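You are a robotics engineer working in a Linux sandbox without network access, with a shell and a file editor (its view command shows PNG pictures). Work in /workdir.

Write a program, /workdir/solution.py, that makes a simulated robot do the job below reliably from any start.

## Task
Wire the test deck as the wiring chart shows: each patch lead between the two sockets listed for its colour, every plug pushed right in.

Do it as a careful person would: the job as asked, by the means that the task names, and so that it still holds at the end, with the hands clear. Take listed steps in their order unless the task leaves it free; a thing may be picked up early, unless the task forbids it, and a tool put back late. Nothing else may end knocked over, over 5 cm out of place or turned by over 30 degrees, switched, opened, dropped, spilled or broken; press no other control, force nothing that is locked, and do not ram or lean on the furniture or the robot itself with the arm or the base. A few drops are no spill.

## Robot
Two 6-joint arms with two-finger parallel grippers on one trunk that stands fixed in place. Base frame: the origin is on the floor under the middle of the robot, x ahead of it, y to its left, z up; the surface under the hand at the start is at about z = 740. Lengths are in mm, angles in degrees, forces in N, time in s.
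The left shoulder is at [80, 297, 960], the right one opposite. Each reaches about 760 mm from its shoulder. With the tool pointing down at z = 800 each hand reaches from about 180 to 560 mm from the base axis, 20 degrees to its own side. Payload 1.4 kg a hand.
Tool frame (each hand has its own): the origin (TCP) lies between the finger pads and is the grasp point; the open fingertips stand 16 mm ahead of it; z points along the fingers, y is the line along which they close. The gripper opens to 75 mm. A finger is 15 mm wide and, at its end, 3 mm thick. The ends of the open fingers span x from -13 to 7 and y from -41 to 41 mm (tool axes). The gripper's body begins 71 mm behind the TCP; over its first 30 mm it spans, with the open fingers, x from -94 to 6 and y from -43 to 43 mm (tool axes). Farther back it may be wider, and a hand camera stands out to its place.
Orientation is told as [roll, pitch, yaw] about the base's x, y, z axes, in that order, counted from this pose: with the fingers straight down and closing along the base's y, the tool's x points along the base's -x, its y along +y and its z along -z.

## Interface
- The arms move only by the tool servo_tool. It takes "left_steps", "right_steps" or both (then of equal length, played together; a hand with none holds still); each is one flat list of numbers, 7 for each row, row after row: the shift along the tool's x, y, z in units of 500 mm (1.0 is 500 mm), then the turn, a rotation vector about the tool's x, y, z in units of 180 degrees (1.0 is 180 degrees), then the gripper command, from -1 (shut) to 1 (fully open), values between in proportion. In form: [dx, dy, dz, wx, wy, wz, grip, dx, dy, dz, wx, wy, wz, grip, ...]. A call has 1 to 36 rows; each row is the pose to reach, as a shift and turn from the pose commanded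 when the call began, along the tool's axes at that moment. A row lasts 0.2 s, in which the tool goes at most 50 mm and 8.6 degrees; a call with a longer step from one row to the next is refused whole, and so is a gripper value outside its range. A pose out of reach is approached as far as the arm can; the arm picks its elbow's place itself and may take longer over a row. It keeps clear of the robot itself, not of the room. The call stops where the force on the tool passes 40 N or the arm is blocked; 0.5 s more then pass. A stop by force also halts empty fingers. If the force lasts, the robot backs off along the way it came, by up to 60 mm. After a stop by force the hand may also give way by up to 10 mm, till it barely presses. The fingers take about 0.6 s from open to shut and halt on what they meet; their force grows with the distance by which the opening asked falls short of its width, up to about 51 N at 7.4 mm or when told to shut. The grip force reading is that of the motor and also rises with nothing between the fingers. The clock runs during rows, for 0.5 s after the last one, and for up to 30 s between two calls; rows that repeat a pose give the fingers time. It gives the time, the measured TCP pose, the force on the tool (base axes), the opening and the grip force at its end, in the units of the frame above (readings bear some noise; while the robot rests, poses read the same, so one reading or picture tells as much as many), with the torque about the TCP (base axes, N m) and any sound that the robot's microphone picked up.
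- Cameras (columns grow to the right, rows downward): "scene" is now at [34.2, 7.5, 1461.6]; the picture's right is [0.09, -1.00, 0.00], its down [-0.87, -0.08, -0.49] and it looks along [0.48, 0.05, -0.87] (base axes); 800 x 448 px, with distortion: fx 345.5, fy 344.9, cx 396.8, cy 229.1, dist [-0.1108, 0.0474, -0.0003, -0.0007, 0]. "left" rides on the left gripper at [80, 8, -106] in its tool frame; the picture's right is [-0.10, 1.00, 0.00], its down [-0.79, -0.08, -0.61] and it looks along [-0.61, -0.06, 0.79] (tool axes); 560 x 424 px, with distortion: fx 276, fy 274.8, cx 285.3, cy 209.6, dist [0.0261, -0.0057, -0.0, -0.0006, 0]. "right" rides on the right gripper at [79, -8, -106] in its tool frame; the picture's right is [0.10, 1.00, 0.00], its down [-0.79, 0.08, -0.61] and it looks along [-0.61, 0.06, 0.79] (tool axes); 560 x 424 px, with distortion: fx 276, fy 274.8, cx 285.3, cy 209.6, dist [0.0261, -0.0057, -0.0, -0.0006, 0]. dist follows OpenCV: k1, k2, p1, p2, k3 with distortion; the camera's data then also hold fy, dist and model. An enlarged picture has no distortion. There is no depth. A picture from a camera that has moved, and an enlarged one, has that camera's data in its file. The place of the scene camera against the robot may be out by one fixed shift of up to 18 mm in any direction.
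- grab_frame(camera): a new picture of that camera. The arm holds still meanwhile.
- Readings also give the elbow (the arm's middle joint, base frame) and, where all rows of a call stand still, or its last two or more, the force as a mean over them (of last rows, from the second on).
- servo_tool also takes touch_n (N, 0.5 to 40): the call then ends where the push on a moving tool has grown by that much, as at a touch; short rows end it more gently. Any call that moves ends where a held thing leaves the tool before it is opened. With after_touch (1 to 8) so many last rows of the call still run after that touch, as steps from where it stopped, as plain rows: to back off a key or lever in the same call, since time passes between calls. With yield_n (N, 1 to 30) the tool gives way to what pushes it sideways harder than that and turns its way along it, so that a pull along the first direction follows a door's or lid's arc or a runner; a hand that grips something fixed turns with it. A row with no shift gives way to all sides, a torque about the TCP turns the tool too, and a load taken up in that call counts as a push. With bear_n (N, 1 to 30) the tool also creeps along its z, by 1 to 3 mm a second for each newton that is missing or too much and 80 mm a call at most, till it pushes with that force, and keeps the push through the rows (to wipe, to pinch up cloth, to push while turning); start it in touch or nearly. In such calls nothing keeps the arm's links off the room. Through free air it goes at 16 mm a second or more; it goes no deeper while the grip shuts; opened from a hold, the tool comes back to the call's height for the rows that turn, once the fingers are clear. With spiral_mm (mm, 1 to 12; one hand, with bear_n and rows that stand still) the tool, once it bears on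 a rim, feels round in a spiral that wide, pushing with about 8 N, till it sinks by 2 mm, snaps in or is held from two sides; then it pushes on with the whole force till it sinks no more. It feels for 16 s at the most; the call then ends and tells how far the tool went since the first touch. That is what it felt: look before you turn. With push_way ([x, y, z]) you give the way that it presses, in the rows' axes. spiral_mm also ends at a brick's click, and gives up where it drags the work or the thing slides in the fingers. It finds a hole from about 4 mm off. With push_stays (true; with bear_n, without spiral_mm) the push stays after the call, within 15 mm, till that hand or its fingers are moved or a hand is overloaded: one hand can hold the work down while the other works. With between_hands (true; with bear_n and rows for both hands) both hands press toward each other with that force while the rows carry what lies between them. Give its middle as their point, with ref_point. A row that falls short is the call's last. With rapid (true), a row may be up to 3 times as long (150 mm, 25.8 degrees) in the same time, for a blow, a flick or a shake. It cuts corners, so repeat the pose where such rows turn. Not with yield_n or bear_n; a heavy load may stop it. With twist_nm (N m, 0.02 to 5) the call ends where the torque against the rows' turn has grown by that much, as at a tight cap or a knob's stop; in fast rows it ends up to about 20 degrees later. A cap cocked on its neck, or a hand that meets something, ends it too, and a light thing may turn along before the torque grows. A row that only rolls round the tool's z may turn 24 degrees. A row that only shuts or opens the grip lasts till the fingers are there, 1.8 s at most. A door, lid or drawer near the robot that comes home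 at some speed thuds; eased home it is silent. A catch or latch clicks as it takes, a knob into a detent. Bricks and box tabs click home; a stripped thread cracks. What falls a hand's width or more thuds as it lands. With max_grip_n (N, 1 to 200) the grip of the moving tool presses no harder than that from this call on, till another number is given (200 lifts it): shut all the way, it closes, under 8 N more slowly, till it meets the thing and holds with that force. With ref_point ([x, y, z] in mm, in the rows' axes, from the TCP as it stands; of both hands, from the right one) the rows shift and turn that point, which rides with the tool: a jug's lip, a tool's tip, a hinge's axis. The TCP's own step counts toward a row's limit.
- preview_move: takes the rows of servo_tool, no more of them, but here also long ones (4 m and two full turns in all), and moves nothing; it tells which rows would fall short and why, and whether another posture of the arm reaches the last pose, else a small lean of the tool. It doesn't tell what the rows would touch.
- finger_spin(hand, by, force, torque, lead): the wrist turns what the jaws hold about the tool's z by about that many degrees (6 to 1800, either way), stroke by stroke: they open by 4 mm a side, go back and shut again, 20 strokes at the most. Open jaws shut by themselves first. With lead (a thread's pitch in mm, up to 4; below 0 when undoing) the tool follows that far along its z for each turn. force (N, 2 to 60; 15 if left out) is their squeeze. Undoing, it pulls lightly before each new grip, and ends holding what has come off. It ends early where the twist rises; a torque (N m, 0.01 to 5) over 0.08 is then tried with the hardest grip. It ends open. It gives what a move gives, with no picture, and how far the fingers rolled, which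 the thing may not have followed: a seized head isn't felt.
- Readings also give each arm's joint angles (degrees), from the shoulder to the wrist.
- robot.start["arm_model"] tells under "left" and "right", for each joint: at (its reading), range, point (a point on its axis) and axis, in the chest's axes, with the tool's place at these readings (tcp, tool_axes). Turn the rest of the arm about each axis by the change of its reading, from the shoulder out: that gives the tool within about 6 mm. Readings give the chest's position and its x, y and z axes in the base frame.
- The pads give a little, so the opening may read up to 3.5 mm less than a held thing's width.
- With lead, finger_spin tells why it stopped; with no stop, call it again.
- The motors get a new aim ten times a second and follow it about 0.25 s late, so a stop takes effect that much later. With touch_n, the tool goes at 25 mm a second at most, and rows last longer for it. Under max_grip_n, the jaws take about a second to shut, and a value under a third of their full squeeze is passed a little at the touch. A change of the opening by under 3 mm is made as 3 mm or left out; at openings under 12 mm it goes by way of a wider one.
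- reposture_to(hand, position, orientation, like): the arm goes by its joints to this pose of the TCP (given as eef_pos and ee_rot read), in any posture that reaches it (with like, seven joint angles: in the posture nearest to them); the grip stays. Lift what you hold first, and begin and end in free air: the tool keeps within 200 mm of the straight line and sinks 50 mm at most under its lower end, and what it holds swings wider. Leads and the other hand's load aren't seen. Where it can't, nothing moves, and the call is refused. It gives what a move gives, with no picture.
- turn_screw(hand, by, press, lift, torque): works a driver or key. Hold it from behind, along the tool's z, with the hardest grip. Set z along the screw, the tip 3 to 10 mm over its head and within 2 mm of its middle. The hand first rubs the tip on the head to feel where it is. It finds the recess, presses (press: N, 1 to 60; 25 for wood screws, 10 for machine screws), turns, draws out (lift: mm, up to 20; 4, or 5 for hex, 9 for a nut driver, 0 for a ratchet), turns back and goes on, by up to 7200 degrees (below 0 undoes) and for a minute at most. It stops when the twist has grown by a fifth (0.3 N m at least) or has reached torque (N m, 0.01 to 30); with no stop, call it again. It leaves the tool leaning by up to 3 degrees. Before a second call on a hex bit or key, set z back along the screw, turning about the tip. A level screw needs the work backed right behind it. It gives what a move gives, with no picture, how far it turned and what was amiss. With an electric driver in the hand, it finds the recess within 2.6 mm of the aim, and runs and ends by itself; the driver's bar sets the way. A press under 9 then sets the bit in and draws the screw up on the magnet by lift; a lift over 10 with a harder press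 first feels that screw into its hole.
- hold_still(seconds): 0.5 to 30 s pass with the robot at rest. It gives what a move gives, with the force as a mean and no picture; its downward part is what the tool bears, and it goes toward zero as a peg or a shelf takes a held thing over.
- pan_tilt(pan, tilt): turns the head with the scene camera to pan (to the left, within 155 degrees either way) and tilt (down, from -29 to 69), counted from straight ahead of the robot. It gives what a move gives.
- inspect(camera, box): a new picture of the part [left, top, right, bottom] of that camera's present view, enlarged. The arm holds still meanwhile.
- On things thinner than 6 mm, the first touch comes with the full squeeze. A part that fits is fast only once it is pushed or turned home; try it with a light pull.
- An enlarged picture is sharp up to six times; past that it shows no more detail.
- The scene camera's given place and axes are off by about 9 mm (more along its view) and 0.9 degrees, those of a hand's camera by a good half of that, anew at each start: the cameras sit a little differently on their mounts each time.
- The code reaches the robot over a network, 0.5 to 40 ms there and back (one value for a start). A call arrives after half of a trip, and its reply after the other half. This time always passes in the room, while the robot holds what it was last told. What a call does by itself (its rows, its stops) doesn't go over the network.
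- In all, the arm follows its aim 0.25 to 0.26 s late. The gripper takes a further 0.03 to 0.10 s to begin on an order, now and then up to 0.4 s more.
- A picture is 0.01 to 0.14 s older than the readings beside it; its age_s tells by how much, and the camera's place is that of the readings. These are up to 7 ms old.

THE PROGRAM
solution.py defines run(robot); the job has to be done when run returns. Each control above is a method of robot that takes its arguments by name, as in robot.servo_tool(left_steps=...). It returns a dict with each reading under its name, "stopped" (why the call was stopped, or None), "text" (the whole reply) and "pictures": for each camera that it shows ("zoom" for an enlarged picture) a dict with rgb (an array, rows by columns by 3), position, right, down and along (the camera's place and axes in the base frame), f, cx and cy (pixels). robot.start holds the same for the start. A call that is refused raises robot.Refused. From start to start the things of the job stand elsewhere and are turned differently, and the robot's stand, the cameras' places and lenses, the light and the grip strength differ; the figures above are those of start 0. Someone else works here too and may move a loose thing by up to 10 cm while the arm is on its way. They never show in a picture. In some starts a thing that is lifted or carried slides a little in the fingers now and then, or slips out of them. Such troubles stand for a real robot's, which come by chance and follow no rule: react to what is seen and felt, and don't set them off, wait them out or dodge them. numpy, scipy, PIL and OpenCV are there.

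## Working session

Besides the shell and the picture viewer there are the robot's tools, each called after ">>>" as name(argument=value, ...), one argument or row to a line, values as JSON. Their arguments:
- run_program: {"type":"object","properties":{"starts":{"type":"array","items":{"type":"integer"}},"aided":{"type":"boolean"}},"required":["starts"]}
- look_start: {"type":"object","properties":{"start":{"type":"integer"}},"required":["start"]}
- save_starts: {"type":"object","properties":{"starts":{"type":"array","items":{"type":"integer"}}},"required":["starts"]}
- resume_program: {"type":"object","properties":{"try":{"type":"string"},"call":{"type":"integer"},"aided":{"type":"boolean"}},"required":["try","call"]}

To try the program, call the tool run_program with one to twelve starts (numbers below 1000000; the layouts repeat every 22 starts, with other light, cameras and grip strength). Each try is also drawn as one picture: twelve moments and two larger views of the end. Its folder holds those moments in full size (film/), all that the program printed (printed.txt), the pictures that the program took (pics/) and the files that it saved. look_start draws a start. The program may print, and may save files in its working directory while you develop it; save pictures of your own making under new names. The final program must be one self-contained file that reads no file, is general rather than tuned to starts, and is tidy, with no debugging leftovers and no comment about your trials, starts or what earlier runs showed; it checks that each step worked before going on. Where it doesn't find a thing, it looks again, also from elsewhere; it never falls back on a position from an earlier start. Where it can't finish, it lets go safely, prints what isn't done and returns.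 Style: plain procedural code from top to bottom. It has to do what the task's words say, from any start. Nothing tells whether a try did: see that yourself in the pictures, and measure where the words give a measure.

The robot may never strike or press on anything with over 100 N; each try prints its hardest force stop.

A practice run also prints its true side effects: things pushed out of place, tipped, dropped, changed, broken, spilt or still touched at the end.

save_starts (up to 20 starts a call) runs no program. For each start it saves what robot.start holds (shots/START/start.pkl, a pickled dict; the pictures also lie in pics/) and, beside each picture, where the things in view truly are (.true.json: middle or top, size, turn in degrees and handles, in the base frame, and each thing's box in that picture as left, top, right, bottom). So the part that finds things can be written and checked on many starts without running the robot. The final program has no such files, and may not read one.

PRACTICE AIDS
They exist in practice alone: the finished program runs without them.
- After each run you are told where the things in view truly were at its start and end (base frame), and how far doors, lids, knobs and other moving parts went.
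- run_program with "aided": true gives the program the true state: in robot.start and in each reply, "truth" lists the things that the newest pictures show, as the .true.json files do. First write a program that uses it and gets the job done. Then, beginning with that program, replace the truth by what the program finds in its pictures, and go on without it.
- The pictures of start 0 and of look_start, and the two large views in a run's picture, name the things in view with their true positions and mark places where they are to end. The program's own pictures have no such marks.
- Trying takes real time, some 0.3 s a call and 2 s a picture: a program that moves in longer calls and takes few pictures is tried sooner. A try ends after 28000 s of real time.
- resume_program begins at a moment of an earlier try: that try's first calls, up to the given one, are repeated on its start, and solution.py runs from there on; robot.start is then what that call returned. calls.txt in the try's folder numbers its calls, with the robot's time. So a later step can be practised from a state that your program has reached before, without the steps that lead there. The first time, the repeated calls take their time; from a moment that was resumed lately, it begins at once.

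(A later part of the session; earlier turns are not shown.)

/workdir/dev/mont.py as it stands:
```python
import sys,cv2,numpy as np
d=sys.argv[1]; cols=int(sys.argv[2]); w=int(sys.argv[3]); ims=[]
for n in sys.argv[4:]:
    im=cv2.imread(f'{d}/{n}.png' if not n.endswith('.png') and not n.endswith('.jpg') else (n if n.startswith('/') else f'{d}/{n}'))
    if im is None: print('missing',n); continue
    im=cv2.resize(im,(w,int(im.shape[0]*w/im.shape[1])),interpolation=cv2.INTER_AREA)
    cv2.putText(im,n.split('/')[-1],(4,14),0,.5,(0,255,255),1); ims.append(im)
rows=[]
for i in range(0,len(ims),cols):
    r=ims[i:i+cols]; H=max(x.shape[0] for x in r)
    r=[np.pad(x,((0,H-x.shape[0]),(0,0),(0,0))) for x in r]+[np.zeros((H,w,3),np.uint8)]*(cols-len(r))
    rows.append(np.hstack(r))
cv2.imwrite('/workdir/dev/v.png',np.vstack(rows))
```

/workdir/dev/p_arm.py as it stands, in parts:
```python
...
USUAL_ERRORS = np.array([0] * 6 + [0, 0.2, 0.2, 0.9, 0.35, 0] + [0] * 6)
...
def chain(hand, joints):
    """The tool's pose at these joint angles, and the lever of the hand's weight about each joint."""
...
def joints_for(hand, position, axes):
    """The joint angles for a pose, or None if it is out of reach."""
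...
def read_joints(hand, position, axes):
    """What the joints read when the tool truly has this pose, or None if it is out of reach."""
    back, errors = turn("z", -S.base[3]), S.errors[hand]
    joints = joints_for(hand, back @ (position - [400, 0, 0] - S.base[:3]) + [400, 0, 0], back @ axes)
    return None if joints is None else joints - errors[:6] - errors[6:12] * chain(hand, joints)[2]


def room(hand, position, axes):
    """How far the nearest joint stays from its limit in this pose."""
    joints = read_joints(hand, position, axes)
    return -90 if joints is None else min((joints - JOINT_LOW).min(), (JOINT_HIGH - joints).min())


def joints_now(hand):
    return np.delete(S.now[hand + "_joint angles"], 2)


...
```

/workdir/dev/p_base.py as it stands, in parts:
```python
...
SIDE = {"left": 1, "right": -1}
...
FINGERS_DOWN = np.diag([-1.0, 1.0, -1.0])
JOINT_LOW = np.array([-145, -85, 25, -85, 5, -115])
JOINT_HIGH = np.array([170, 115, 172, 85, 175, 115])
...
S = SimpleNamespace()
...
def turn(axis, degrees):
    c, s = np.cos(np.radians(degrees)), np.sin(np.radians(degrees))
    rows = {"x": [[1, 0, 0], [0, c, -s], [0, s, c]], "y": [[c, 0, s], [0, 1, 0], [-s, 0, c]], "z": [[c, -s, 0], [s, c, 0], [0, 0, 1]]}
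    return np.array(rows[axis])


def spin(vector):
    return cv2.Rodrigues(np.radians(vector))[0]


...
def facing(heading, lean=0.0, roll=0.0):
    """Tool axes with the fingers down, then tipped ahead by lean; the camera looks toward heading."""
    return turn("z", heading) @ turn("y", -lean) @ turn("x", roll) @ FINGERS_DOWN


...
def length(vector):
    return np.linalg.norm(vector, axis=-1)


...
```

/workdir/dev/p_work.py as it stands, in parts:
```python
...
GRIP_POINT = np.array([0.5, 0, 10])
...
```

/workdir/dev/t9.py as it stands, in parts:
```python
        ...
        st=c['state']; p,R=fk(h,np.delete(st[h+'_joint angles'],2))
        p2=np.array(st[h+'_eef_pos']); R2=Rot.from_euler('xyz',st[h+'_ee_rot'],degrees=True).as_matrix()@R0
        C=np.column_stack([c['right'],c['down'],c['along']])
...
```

```bash
cd /workdir; cat runs/016_start27/log.txt; python3 dev/mont.py runs/016_start27 3 520 s0.png s2.png s5.png h0.png h2.png h5.png o0.png o2.png o5.png
```

```text
   edge 126.22 27.27 [-0.3, -0.3, 1.7] [(([12.8, -0.6, 12.1]), (91.30786603073193), (0.0845093898468229))]
   edge 84.00 21.69 [0.0, 0.7, 2.4] [(([13.5, -0.9, 12. ]), (91.3959069910376), (0.1836199389628634))]
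   edge 63.61 21.76 [-0.4, 0.5, 1.8] [(([12.2, -0.7, 14.7]), (61.64416798082739), (-3.2737422182504443))]
   edge 59.59 22.11 [-2.3, -1.0, 2.2] [(([16.2, -1.4, 11.9]), (62.34848236430238), (-3.0367710553473293))]
   edge 54.63 23.07 [-3.2, -0.4, 3.5] [(([21. , -1.9, 10.7]), (63.371858316598846), (-2.861311371868069))]
   edge 54.55 22.43 [-4.9, -1.5, 4.4] [(([ 9.5,  0.9, 16.1]), (60.471968865394835), (-4.985582819551765))]
```

View /workdir/dev/v.png

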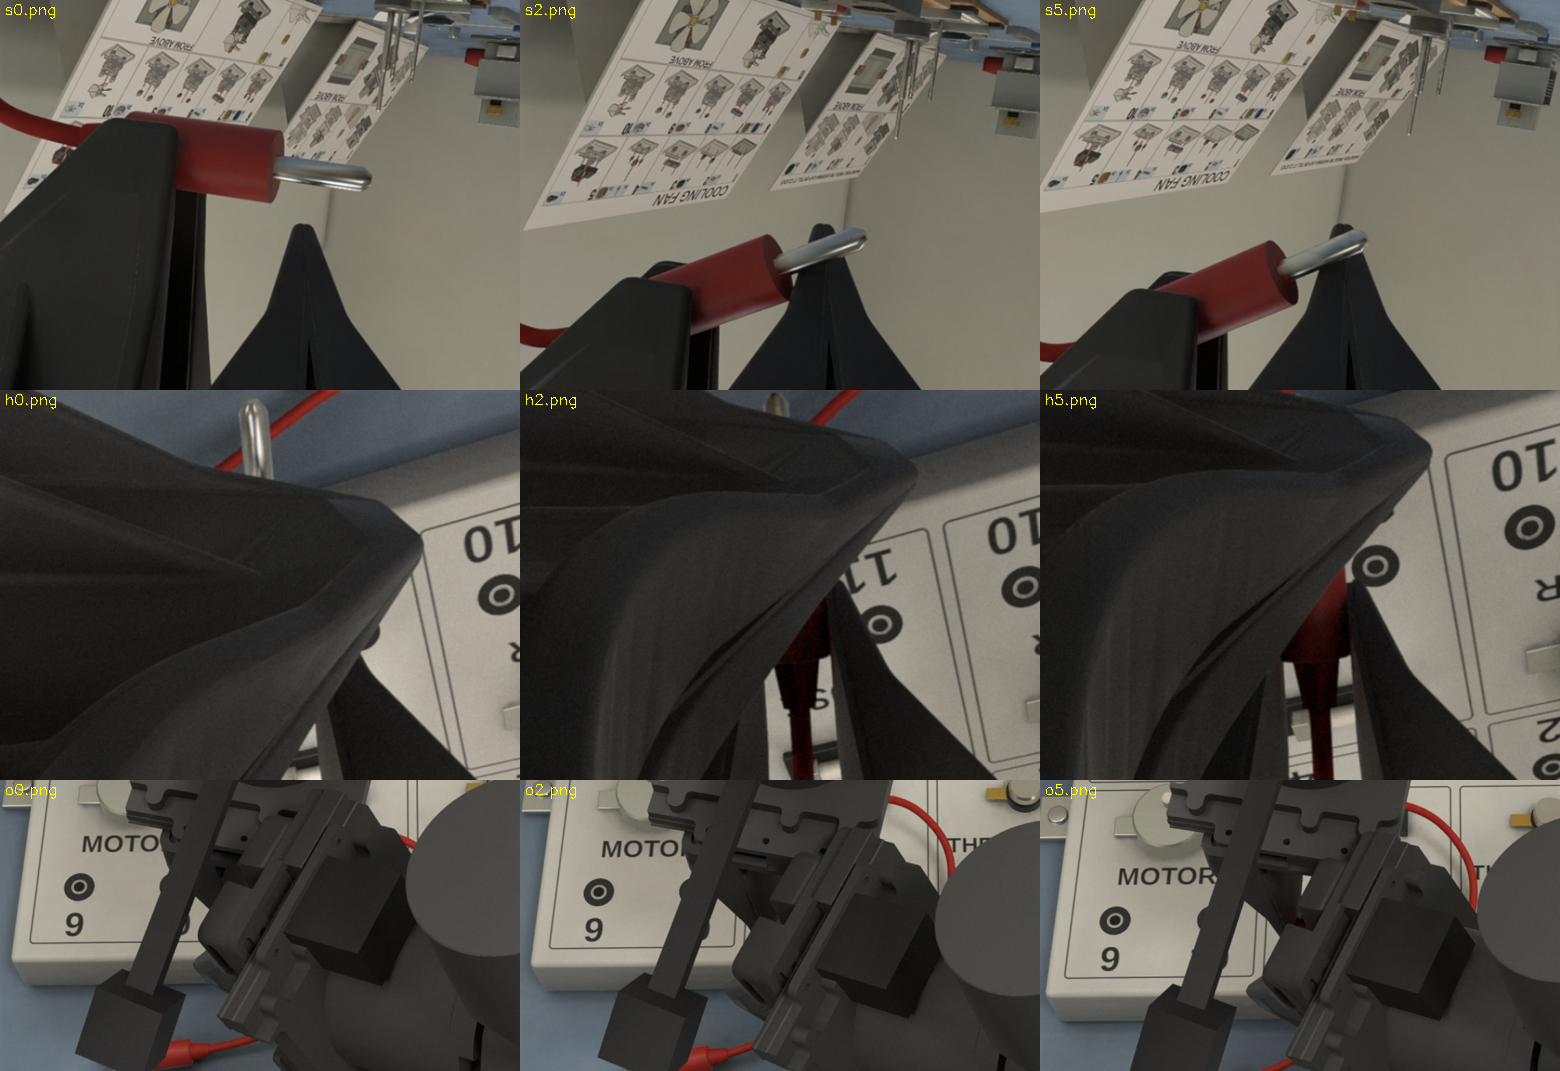

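```bash
cd /workdir; cat > dev/t12.py <<'E'
exec(''.join(open(f'dev/p_{n}.py').read() for n in('base','arm','work','dbg')))
S.errors={h:USUAL_ERRORS*1. for h in SIDE}; S.base=np.zeros(4)
def hp(holder, position, axes, angle, radius, rh, rl):
    side = SIDE[holder]
    own = axes @ FINGERS_DOWN @ facing(rh * side, rl) @ turn("z",-90*side)
    edge = position + axes @ (GRIP_POINT + radius * turn("y", angle)[:, 2])
    return edge - own @ [7, 5 * side, 3], own
def box(x0,x1,y,z0,z1): return np.array([[a,b,c] for a in np.linspace(x0,x1,8) for b in np.linspace(-y,y,7) for c in np.linspace(z0,z1,6)])
B=np.vstack([box(-94,7,50,-71,-170),box(55,100,25,-85,-130),box(-60,7,20,-45,-71)])
for rh,rl in [(75,68),(75,55),(60,55),(60,68),(90,55),(90,68),(75,45)]:
    p,R=hp('left',np.zeros(3),FINGERS_DOWN,25,22,rh,rl); p2,_=hp('left',np.zeros(3),FINGERS_DOWN,125,26,rh,rl)
    print(rh,rl,'gap',[round(length((q+B@R.T)[:,None]-B@FINGERS_DOWN).min()) for q in(p,p2)],'low',(p+B@R.T)[:,2].min().round())
    for hd,ln in [(0,0),(-15,0),(-30,0),(-15,15)]:
        out=[]
        for x in (300,350):
          for y in (-40,20,80,140):
            P=np.array([x,y,880.]);A=facing(hd,ln); o=hp('left',P,A,40,22,rh,rl)
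            j=read_joints('right',*o); 
            out.append('%3d/%3d(%d)'%(room('left',P,A),room('right',*o),-1 if j is None else np.minimum(j-JOINT_LOW,JOINT_HIGH-j).argmin()+1))
        print('   ',hd,ln,' '.join(out))
E
python3 dev/t12.py
```

```text
75 68 gap [27, 5] low -44.0
    0 0  17/  0(3)  23/  9(3)  28/ 18(4)  30/ 21(6)  10/  6(6)  18/ 12(6)  23/ 16(6)  27/ 18(6)
    -15 0  16/  0(3)  23/ 11(4)  27/ 20(4)  30/ 29(4)   8/  7(3)  17/ 15(4)  23/ 23(4)  26/ 26(6)
    -30 0  14/  5(3)  22/ 18(3)  27/ 28(4)  30/ 38(4)   6/ 10(4)  16/ 20(4)  22/ 29(4)  26/ 35(6)
    -15 15  34/-22(4)  40/ -5(4)  44/  7(4)  46/ 15(6)  31/-11(4)  38/  0(4)  42/ 10(4)  45/ 13(6)
75 55 gap [13, 2] low -24.0
    0 0  17/  6(6)  23/ 13(6)  28/ 17(6)  30/ 20(6)  10/  0(6)  18/  7(6)  23/ 12(6)  27/ 15(6)
    -15 0  16/  7(3)  23/ 19(3)  27/ 30(6)  30/ 31(6)   8/ 14(3)  17/ 21(6)  23/ 25(6)  26/ 27(6)
    -30 0  14/ 13(3)  22/ 26(3)  27/ 40(3)  30/ 44(6)   6/ 18(3)  16/ 30(3)  22/ 37(6)  26/ 39(6)
    -15 15  34/  4(3)  40/ 16(6)  44/ 18(6)  46/ 20(6)  31/  7(6)  38/ 11(6)  42/ 14(6)  45/ 16(6)
60 55 gap [6, 2] low -24.0
    0 0  17/  6(3)  23/ 18(3)  28/ 29(6)  30/ 31(6)  10/ 14(3)  18/ 21(6)  23/ 25(6)  27/ 27(6)
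    -15 0  16/ 12(3)  23/ 25(3)  27/ 39(3)  30/ 44(6)   8/ 17(3)  17/ 29(3)  23/ 37(6)  26/ 39(6)
    -30 0  14/ 21(3)  22/ 35(3)  27/ 48(5)  30/ 46(5)   6/ 25(3)  16/ 38(3)  22/ 50(6)  26/ 51(5)
    -15 15  34/  9(3)  40/ 23(3)  44/ 30(6)  46/ 31(6)  31/ 14(3)  38/ 23(6)  42/ 25(6)  45/ 27(6)
60 68 gap [29, 4] low -44.0
    0 0  17/  0(3)  23/ 10(4)  28/ 19(4)  30/ 28(4)  10/  6(3)  18/ 15(4)  23/ 22(4)  27/ 26(6)
    -15 0  16/  4(3)  23/ 18(3)  27/ 28(4)  30/ 37(4)   8/ 10(4)  17/ 19(4)  23/ 28(4)  26/ 35(6)
    -30 0  14/ 14(3)  22/ 28(3)  27/ 40(5)  30/ 39(5)   6/ 18(3)  16/ 30(4)  22/ 40(4)  26/ 44(5)
    -15 15  34/-20(4)  40/ -3(4)  44/  9(4)  46/ 20(4)  31/-15(4)  38/ -1(4)  42/ 10(4)  45/ 19(6)
90 55 gap [6, 4] low -24.0
    0 0  17/-13(6)  23/ -3(6)  28/  2(6)  30/  6(6)  10/-21(6)  18/ -9(6)  23/ -2(6)  27/  2(6)
    -15 0  16/  7(6)  23/ 13(6)  27/ 17(6)  30/ 20(6)   8/  1(6)  17/  8(6)  23/ 12(6)  26/ 15(6)
    -30 0  14/  8(3)  22/ 20(3)  27/ 30(6)  30/ 31(6)   6/ 15(3)  16/ 22(6)  22/ 25(6)  26/ 27(6)
    -15 15  34/ -1(6)  40/  3(6)  44/  7(6)  46/  9(6)  31/ -7(6)  38/ -1(6)  42/  2(6)  45/  5(6)
90 68 gap [22, 16] low -44.0
    0 0  17/ -6(6)  23/  3(6)  28/  8(6)  30/ 12(6)  10/-13(6)  18/ -2(6)  23/  4(6)  27/  8(6)
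    -15 0  16/  0(3)  23/ 10(3)  27/ 19(4)  30/ 21(6)   8/  7(6)  17/ 12(6)  23/ 16(6)  26/ 18(6)
    -30 0  14/  1(3)  22/ 11(4)  27/ 21(4)  30/ 29(6)   6/  8(3)  16/ 16(4)  22/ 23(4)  26/ 26(6)
    -15 15  34/ -8(4)  40/  1(4)  44/  6(6)  46/  8(6)  31/ -4(6)  38/  0(6)  42/  3(6)  45/  5(6)
75 45 gap [5, 1] low -9.0
    0 0  17/  5(6)  23/ 11(6)  28/ 16(6)  30/ 19(6)  10/ -1(6)  18/  5(6)  23/ 10(6)  27/ 14(6)
    -15 0  16/ 16(3)  23/ 27(6)  27/ 30(6)  30/ 33(6)   8/ 16(6)  17/ 21(6)  23/ 25(6)  26/ 28(6)
    -30 0  14/ 21(3)  22/ 34(3)  27/ 45(6)  30/ 47(6)   6/ 26(3)  16/ 36(6)  22/ 39(6)  26/ 41(6)
    -15 15  34/ 11(3)  40/ 19(6)  44/ 22(6)  46/ 24(6)  31/  9(6)  38/ 13(6)  42/ 17(6)  45/ 19(6)
```

```bash
cd /workdir; cat >> dev/t12.py <<'E'
print()
for rh,rl in [(75,68),(75,76),(75,84),(65,80)]:
  for a in (25,90,115):
    p,R=hp('left',np.zeros(3),FINGERS_DOWN,a,24,rh,rl); D=length((p+B@R.T)[:,None]-B@FINGERS_DOWN); i,j=np.unravel_index(D.argmin(),D.shape); print(rh,rl,a,D.min().round(),B[i],B[j])
  for hd,ln in [(-15,0),(-30,0),(-45,0),(-30,-8)]:
        out=[]
        for x in (290,320):
          for y in (-40,20,80,140):
            P=np.array([x,y,880.]);A=facing(hd,ln); o=hp('left',P,A,40,22,rh,rl)
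            j=read_joints('right',*o); 
            out.append('%3d/%3d(%d)'%(room('left',P,A),room('right',*o),-1 if j is None else np.minimum(j-JOINT_LOW,JOINT_HIGH-j).argmin()+1))
        print('   ',hd,ln,' '.join(out))
E
python3 dev/t12.py | tail -29
```

```text
75 68 25 29.0 [  7. -50. -71.] [  7. -50. -71.]
75 68 90 18.0 [-50.7 -50.  -71. ] [ 93.6 -25.  -85. ]
75 68 115 8.0 [-65.1 -50.  -71. ] [100. -25. -85.]
    -15 0  17/  0(3)  23/ 10(4)  28/ 20(4)  30/ 29(4)  13/  2(3)  21/ 12(4)  26/ 21(4)  29/ 28(6)
    -30 0  16/  4(3)  23/ 18(3)  27/ 29(4)  30/ 38(4)  12/  7(3)  20/ 19(4)  25/ 28(4)  28/ 37(6)
    -45 0  15/ 14(3)  23/ 28(3)  27/ 39(5)  30/ 38(5)  11/ 16(3)  20/ 30(3)  25/ 41(4)  28/ 41(5)
    -30 -8   3/  4(3)  12/ 18(3)  18/ 32(3)  21/ 42(4)  -3/  7(3)   8/ 20(3)  15/ 33(4)  19/ 41(4)
75 76 25 37.0 [  7. -50. -71.] [  7. -50. -71.]
75 76 90 29.0 [-65.1 -50.  -71. ] [100. -25. -85.]
75 76 115 20.0 [-65.1 -50.  -71. ] [100. -25. -85.]
    -15 0  17/-30(4)  23/-11(4)  28/  1(4)  30/ 12(4)  13/-22(4)  21/ -8(4)  26/  3(4)  29/ 13(4)
    -30 0  16/-17(4)  23/ -1(4)  27/ 10(4)  30/ 21(4)  12/-15(4)  20/  0(4)  25/ 10(4)  28/ 21(4)
    -45 0  15/  0(4)  23/ 13(4)  27/ 24(4)  30/ 34(5)  11/  0(4)  20/ 12(4)  25/ 23(4)  28/ 34(4)
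    -30 -8   3/ -8(4)  12/  5(4)  18/ 16(4)  21/ 26(4)  -3/ -6(4)   8/  5(4)  15/ 16(4)  19/ 26(4)
75 84 25 48.0 [  7. -50. -71.] [  7. -50. -71.]
75 84 90 41.0 [-65.1 -50.  -71. ] [100. -25. -85.]
75 84 115 33.0 [-65.1 -50.  -71. ] [100. -25. -85.]
    -15 0  17/-53(4)  23/-31(4)  28/-16(4)  30/ -3(4)  13/-44(4)  21/-27(4)  26/-13(4)  29/ -1(4)
    -30 0  16/-40(4)  23/-21(4)  27/ -7(4)  30/  4(4)  12/-36(4)  20/-19(4)  25/ -6(4)  28/  5(4)
    -45 0  15/-23(4)  23/ -7(4)  27/  4(4)  30/ 16(4)  11/-22(4)  20/ -7(4)  25/  4(4)  28/ 15(4)
    -30 -8   3/-32(4)  12/-14(4)  18/ -1(4)  21/  9(4)  -3/-29(4)   8/-13(4)  15/  0(4)  19/ 10(4)
65 80 25 48.0 [  7. -50. -71.] [  7. -50. -71.]
65 80 90 29.0 [-50.7 -50.  -71. ] [100. -25. -85.]
65 80 115 20.0 [-50.7 -50.  -71. ] [100. -25. -85.]
    -15 0  17/-35(4)  23/-16(4)  28/ -2(4)  30/  9(4)  13/-31(4)  21/-14(4)  26/ -1(4)  29/  9(4)
    -30 0  16/-18(4)  23/ -2(4)  27/  9(4)  30/ 20(4)  12/-17(4)  20/ -2(4)  25/  9(4)  28/ 20(4)
    -45 0  15/  2(4)  23/ 15(4)  27/ 23(5)  30/ 22(5)  11/  0(4)  20/ 12(4)  25/ 24(4)  28/ 26(5)
    -30 -8   3/ -6(4)  12/  7(4)  18/ 18(4)  21/ 28(4)  -3/ -6(4)   8/  6(4)  15/ 17(4)  19/ 27(4)
```

```bash
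cd /workdir; cat > dev/t13.py <<'E'
exec(''.join(open(f'dev/p_{n}.py').read() for n in('base','arm','dbg')))
np.set_printoptions(precision=2)
def load(p):
    f=open(p,'rb');o=[]
    while True:
        try:o.append(pickle.load(f))
        except EOFError:return o
def rep(r,h): return np.array(r[h+'_eef_pos']),Rotation.from_euler('xyz',r[h+'_ee_rot'],degrees=True).as_matrix()@FINGERS_DOWN
import matplotlib; matplotlib.use('Agg'); import matplotlib.pyplot as plt
fig,ax=plt.subplots(6,3,figsize=(18,12))
for c,(s,h) in enumerate([(27,'left'),(28,'right'),(29,'left')]):
    o=load(f'runs/015_start{s}/rows.pkl')
    o=[x for x in o if h in x[1]]
    # commanded pose, anchored on first reply
    j=np.delete(o[0][3][h+'_joint angles'],2); P,R,_=chain(h,j); L=[];D=[];prev=j;N=[]
    for n,rows,opt,r in o[1:]:
        sh,an=rows[h][-1]; P=P+R@sh; R=R@spin(an); j=np.delete(r[h+'_joint angles'],2)
        q=joints_for(h,P,R); L.append(q-j); D.append(j-prev); prev=j;N.append(n)
    L=np.array(L);D=np.array(D)
    for k in range(6):
        ax[k,c].plot(N,L[:,k],'k-',lw=.5); ax[k,c].scatter(N,L[:,k],c=np.where(D[:,k]>.15,'r',np.where(D[:,k]<-.15,'b','y')));ax[k,c].grid()
plt.tight_layout();plt.savefig('dev/v.png',dpi=80)
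E
python3 dev/t13.py
```

```text
Traceback (most recent call last):
  File "/workdir/dev/t13.py", line 9, in <module>
    import matplotlib; matplotlib.use('Agg'); import matplotlib.pyplot as plt
    ^^^^^^^^^^^^^^^^^
ModuleNotFoundError: No module named 'matplotlib'
```

View /workdir/dev/v.png

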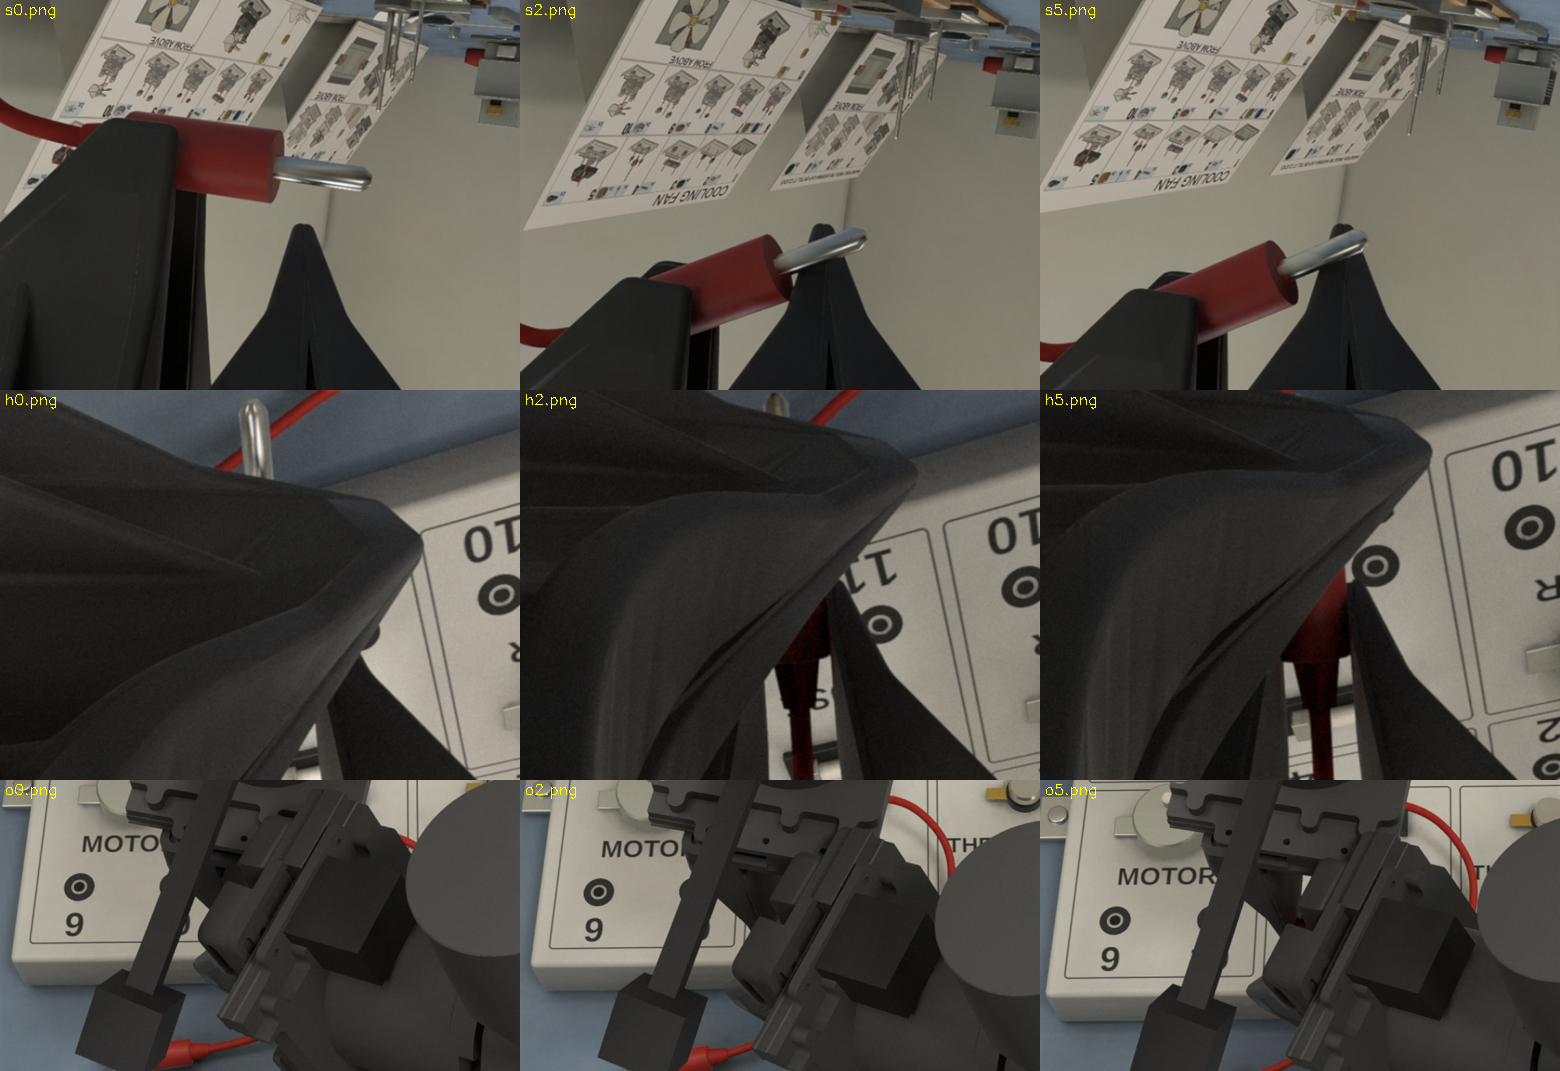

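```bash
cd /workdir; python3 - <<'E'
s=open('dev/t13.py').read()
s=s.replace("import matplotlib; matplotlib.use('Agg'); import matplotlib.pyplot as plt\nfig,ax=plt.subplots(6,3,figsize=(18,12))","im=np.full((900,1500,3),255,np.uint8)")
s=s[:s.index("    for k in range(6):\n        ax")]+'''    for k in range(6):
        x0,y0=c*500,k*150+75; m=np.median(L[:,k])
        for g in (-1,0,1): cv2.line(im,(x0,y0+g*35),(x0+495,y0+g*35),(200,200,200))
        cv2.putText(im,'j%d %.2f'%(k+1,m),(x0,y0-55),0,.45,(0,0,0))
        pts=[(int(x0+10+i*480/len(L)),int(y0-np.clip(L[i,k]-m,-2,2)*35)) for i in range(len(L))]
        cv2.polylines(im,[np.array(pts)],False,(120,120,120))
        for i,p in enumerate(pts): cv2.circle(im,p,3,(0,0,255) if D[i,k]>.15 else (255,0,0) if D[i,k]<-.15 else (0,200,200),-1)
cv2.imwrite('dev/v.png',im)
'''
open('dev/t13.py','w').write(s)
E
python3 dev/t13.py && echo ok
```

```text
ok
```

View /workdir/dev/v.png

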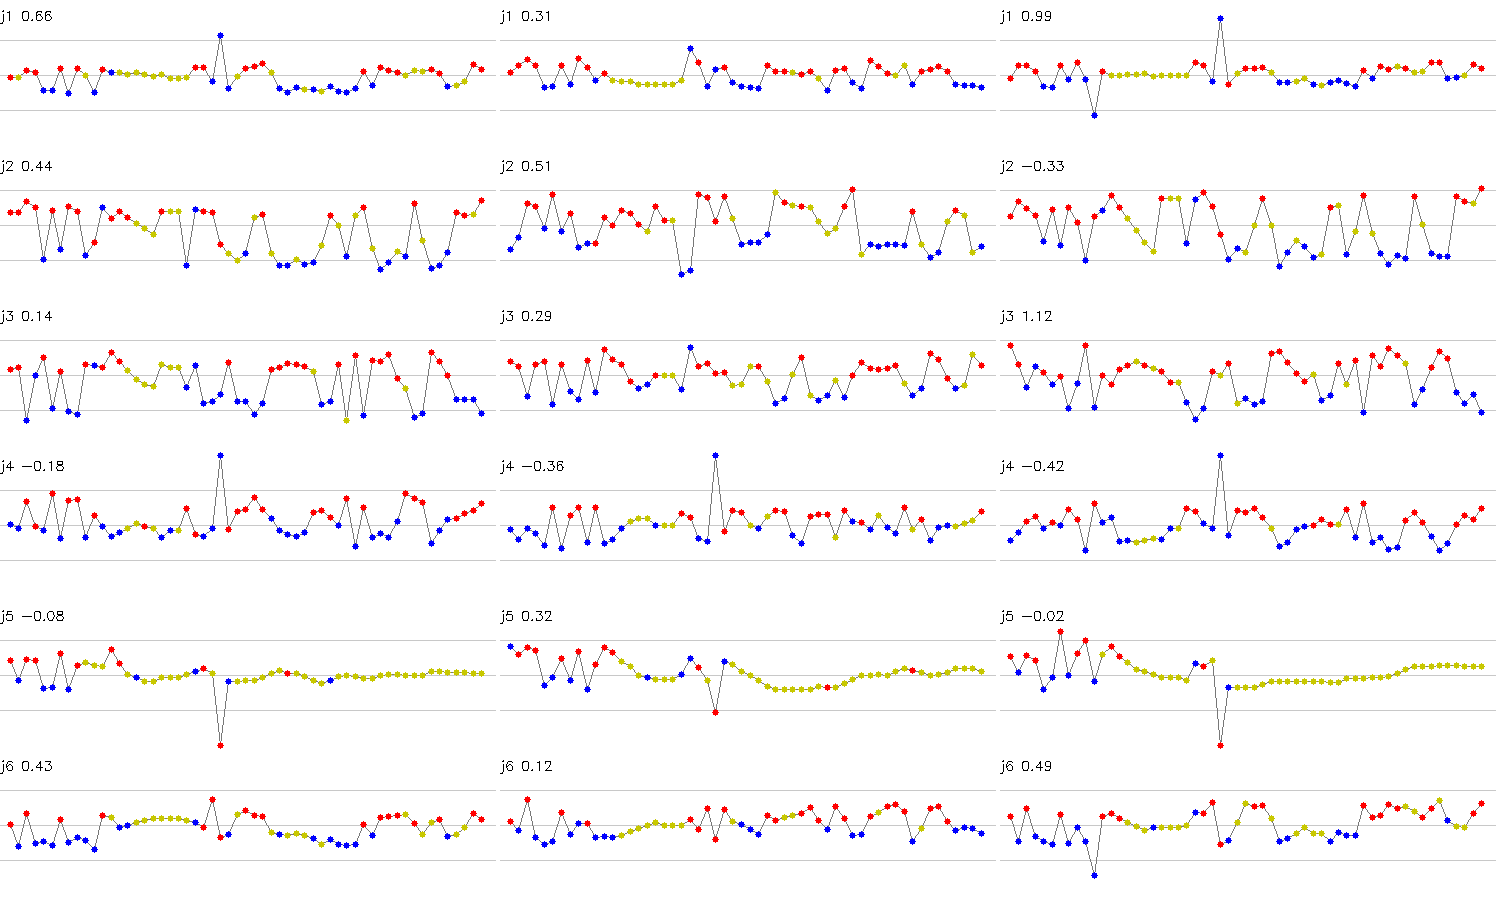

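```bash
cd /workdir; for r in 010 011; do echo "== $r"; sed -n '/^def run/,$p' runs/${r}_start4/solution.py | cut -c1-220; cut -c1-520 runs/${r}_start4/printed.txt | tail -n 16; done
```

```text
== 010
def run(robot):
    init(robot); S.scene=shot('scene','s0')['pictures']['scene']
    S.grip={'left':-1,'right':-1}
    E=np.array([300,110,880.]); R=ori(0,0,-20); Rh=ori(0,-68,55)
    ph=E+Rh@[-6,7,2]
    move('right',ph,Rh,fix=1)
    B=[200,100,380,235]
    move('left',E-R@[50,0,8],R)
    grip('left',-1,n=2,max_grip_n=3)
    move('left',E-R@[22,0,8],R,fix=1)
    shot('left','w1',B,col='red'); shot('right','r1',[190,110,370,245])
    for k,(x,z) in enumerate(((18,18),(12,26))):
        move('left',E-R@[x,0,z],R,step=6); show(S.r,'right')
        shot('left','w%d'%(k+2),B,col='red')
        shot('right','r%d'%(k+2),[190,110,370,245])
    grip('left',-1,n=2,max_grip_n=200)
    move('left',E-R@[55,0,26],R)
    r=shot('left','w6',B,col='red'); t=tplug(r,'red','left'); print(t)
    move('right',[300,-120,900],ori(0,-50,70),g=1)
    th=t['tilt']; R=ori(0,-th,-20)
    sock=np.array([373.7,130.2,772])
    move('left',sock+[0,0,60]-R@[0,0,10],R,fix=1)
    for k in range(2):
        r=shot('left','v%d'%k,B,col='red'); t=tplug(r,'red','left'); print(t)
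        move('left',pose_of(S.r,'left')[0]+sock+[0,0,30]-t['centre'],R,fix=1)
    r=shot('left','v2',B,col='red'); shot('right','r4',[190,110,370,245]); shot('left','v2f')
grip -1 t=69.0 left [314.4, 105.0, 905.7] [-0.1, -0.8, -20.0] F [2.6, -1.2, -0.1] op 10.9 gf 56.4 j [35.4, 20.9, 0.0, 96.6, 61.6, 90.1, 15.4] None []
move left [351.7  91.2 906. ] n 2 real 1.46 t=69.9 left [345.6, 94.9, 912.4] [0.1, 0.0, -20.0] F [-3.7, 2.8, -0.8] op 10.9 gf 56.4 j [34.0, 28.3, 0.0, 84.5, 67.2, 90.1, 14.0] None []
   truth w6 [([368.0, 232.0, 778.0], -152.0, 90), ([346.0, 103.0, 895.0], -106.0, 45)]
{'name': 'red banana plug', 'centre': [346.0, 103.0, 895.0], 'size': [12.0, 12.0, 50.0], 'yaw': -106.0, 'tilt': 45, 'foot_top_z': [872.0, 918.0]}
move right [ 300. -120.  900.] n 7 real 2.12 t=71.8 right [300.9, -119.5, 895.8] [1.1, -49.7, 68.1] F [0.0, 1.6, -1.3] op 74.9 gf 0.0 j [23.0, -13.6, 0.0, 146.4, 8.1, 56.4, -33.4] None []
move left [367.1 132.6 839.1] n 7 real 4.27 t=73.7 left [366.2, 130.0, 832.8] [-1.1, -43.7, -19.4] F [1.2, -1.6, 0.2] op 10.9 gf 55.9 j [31.3, 5.7, 0.0, 145.4, -14.3, 97.1, 8.7] None []
move left [367.1 132.6 839.1] n 1 real 1.52 t=74.5 left [367.6, 132.6, 838.4] [0.1, -44.9, -20.2] F [0.8, -0.8, -0.7] op 10.9 gf 56.0 j [31.3, 4.3, 0.0, 145.9, -14.6, 97.9, 7.9] None []
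   truth v0 [([368.0, 231.0, 778.0], -139.0, 90), ([380.0, 135.0, 815.0], -102.0, 3)]
{'name': 'red banana plug', 'centre': [380.0, 135.0, 815.0], 'size': [12.0, 12.0, 50.0], 'yaw': -102.0, 'tilt': 3, 'foot_top_z': [790.0, 840.0]}
move left [361.3 127.8 825.4] n 1 real 1.64 t=75.2 left [364.6, 130.0, 832.4] [0.5, -46.1, -20.3] F [0.8, 1.5, 1.7] op 10.9 gf 56.6 j [32.5, 5.3, 0.0, 147.8, -18.5, 99.3, 8.6] None []
move left [361.3 127.8 825.4] n 1 real 1.67 t=75.9 left [360.5, 128.7, 824.2] [0.3, -45.2, -20.1] F [0.0, -0.2, 1.1] op 10.9 gf 56.2 j [33.0, 6.7, 0.0, 148.2, -19.3, 99.4, 9.2] None []
   truth v1 [([368.0, 231.0, 778.0], -139.0, 90), ([374.0, 134.0, 802.0], -102.0, 3)]
{'name': 'red banana plug', 'centre': [374.0, 134.0, 802.0], 'size': [12.0, 12.0, 50.0], 'yaw': -102.0, 'tilt': 3, 'foot_top_z': [776.0, 827.0]}
move left [360.2 124.9 824.2] n 1 real 1.21 t=76.7 left [358.1, 125.2, 823.8] [-0.1, -44.9, -20.1] F [-0.3, 1.0, 0.5] op 10.9 gf 55.7 j [33.7, 6.7, 0.0, 148.2, -19.1, 99.5, 9.7] None []
move left [360.2 124.9 824.2] n 1 real 1.18 t=77.4 left [357.9, 125.6, 822.3] [-0.1, -44.7, -19.8] F [-2.2, 1.3, 0.5] op 10.9 gf 55.9 j [33.7, 7.1, 0.0, 148.1, -19.1, 99.6, 10.0] None []
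   truth v2 [([368.0, 231.0, 778.0], -139.0, 90), ([371.0, 131.0, 799.0], -102.0, 3)]
== 011
def run(robot):
    init(robot); S.scene=shot('scene','s0')['pictures']['scene']
    S.grip={'left':-1,'right':1}
    B=[200,100,380,235]; BR=[200,110,320,200]
    p,R=pose_of(S.r,'left'); way=[float(x) for x in R.T@[0,0,-1]]
    for k,kw in enumerate([dict(bear_n=8,spiral_mm=4),dict(bear_n=20),dict(bear_n=28)]):
        t=time.time()
        r=robot.servo_tool(left_steps=[0,0,0,0,0,0,-1]*(3 if k==0 else 15),push_way=way,**kw); S.r=r; show(r,'left'); say(r); print(time.time()-t)
        shot('left','w%d'%k,B,col='red'); shot('right','r%d'%k,BR)
    r=grip('left',G(22)); say(r)
    shot('left','w3',B,col='red'); shot('right','r3',BR)
    p,R=pose_of(S.r,'left')
    r=move('left',p+[0,0,25]-R@[0,0,60],R); say(r)
    shot('left','w4',B,col='red'); shot('right','r4',[150,80,390,260])
26.580565214157104
   truth w0 [([367.0, 231.0, 778.0], -139.0, 90), ([375.0, 130.0, 785.0], -99.0, 2)]
 t=99.0 left [359.8, 125.2, 802.6] [-1.3, -48.0, -17.1] F [-9.3, 5.3, 18.8] op 10.9 gf 56.1 j [34.2, 12.9, 0.0, 151.9, -31.8, 101.3, 11.5] None [('heard', 'snap')]
   TEXT ["left joints allow a turn about the tool's z of: [130.0, -110.0]", 'heard: snap']
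4.803985357284546
   truth w1 [([367.0, 231.0, 778.0], -139.0, 90), ([375.0, 131.0, 782.0], -99.0, 2)]
 t=102.5 left [360.2, 125.8, 800.4] [-1.3, -48.4, -16.9] F [-15.8, 9.2, 29.2] op 10.9 gf 55.6 j [34.2, 13.6, 0.0, 152.3, -33.3, 101.6, 11.6] None []
   TEXT ["left joints allow a turn about the tool's z of: [130.0, -110.0]"]
4.172072172164917
   truth w2 [([367.0, 230.0, 778.0], -139.0, 90), ([375.0, 131.0, 781.0], -98.0, 2)]
grip -0.41333333333333333 t=103.5 left [360.4, 126.1, 796.5] [-0.7, -48.5, -17.3] F [-3.1, 0.8, 4.9] op 21.8 gf 0.0 j [34.4, 14.7, 0.0, 152.5, -34.6, 102.1, 11.5] stopped in row 1 (left hand): the force on the tool passed its limit at 98 N (the readings are from after the stop); the commanded pose is now the measured one []
   TEXT ["left joints allow a turn about the tool's z of: [130.0, -110.0]", 'stops so far: 1, the hardest at 98 N', 'stopped in row 1 (left hand): the force on the tool passed its limit at 98 N (the readings are from after the stop); the commanded pose is now the measured one']
   truth w3 [([367.0, 231.0, 778.0], -139.0, 90), ([375.0, 131.0, 781.0], -99.0, 1)]
move left [317.7 140.2 861.3] n 3 real 0.63 t=104.6 left [320.2, 136.3, 861.6] [-1.2, -48.6, -17.2] F [1.2, 0.3, 0.1] op 21.8 gf 0.1 j [37.9, -11.0, 0.0, 155.3, -11.2, 104.3, 14.0] None []
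   TEXT ["left joints allow a turn about the tool's z of: [140.0, -110.0]", 'stops so far: 1, the hardest at 98 N']
   truth w4 [([367.0, 231.0, 778.0], -139.0, 90), ([375.0, 131.0, 781.0], -99.0, 1)]
```

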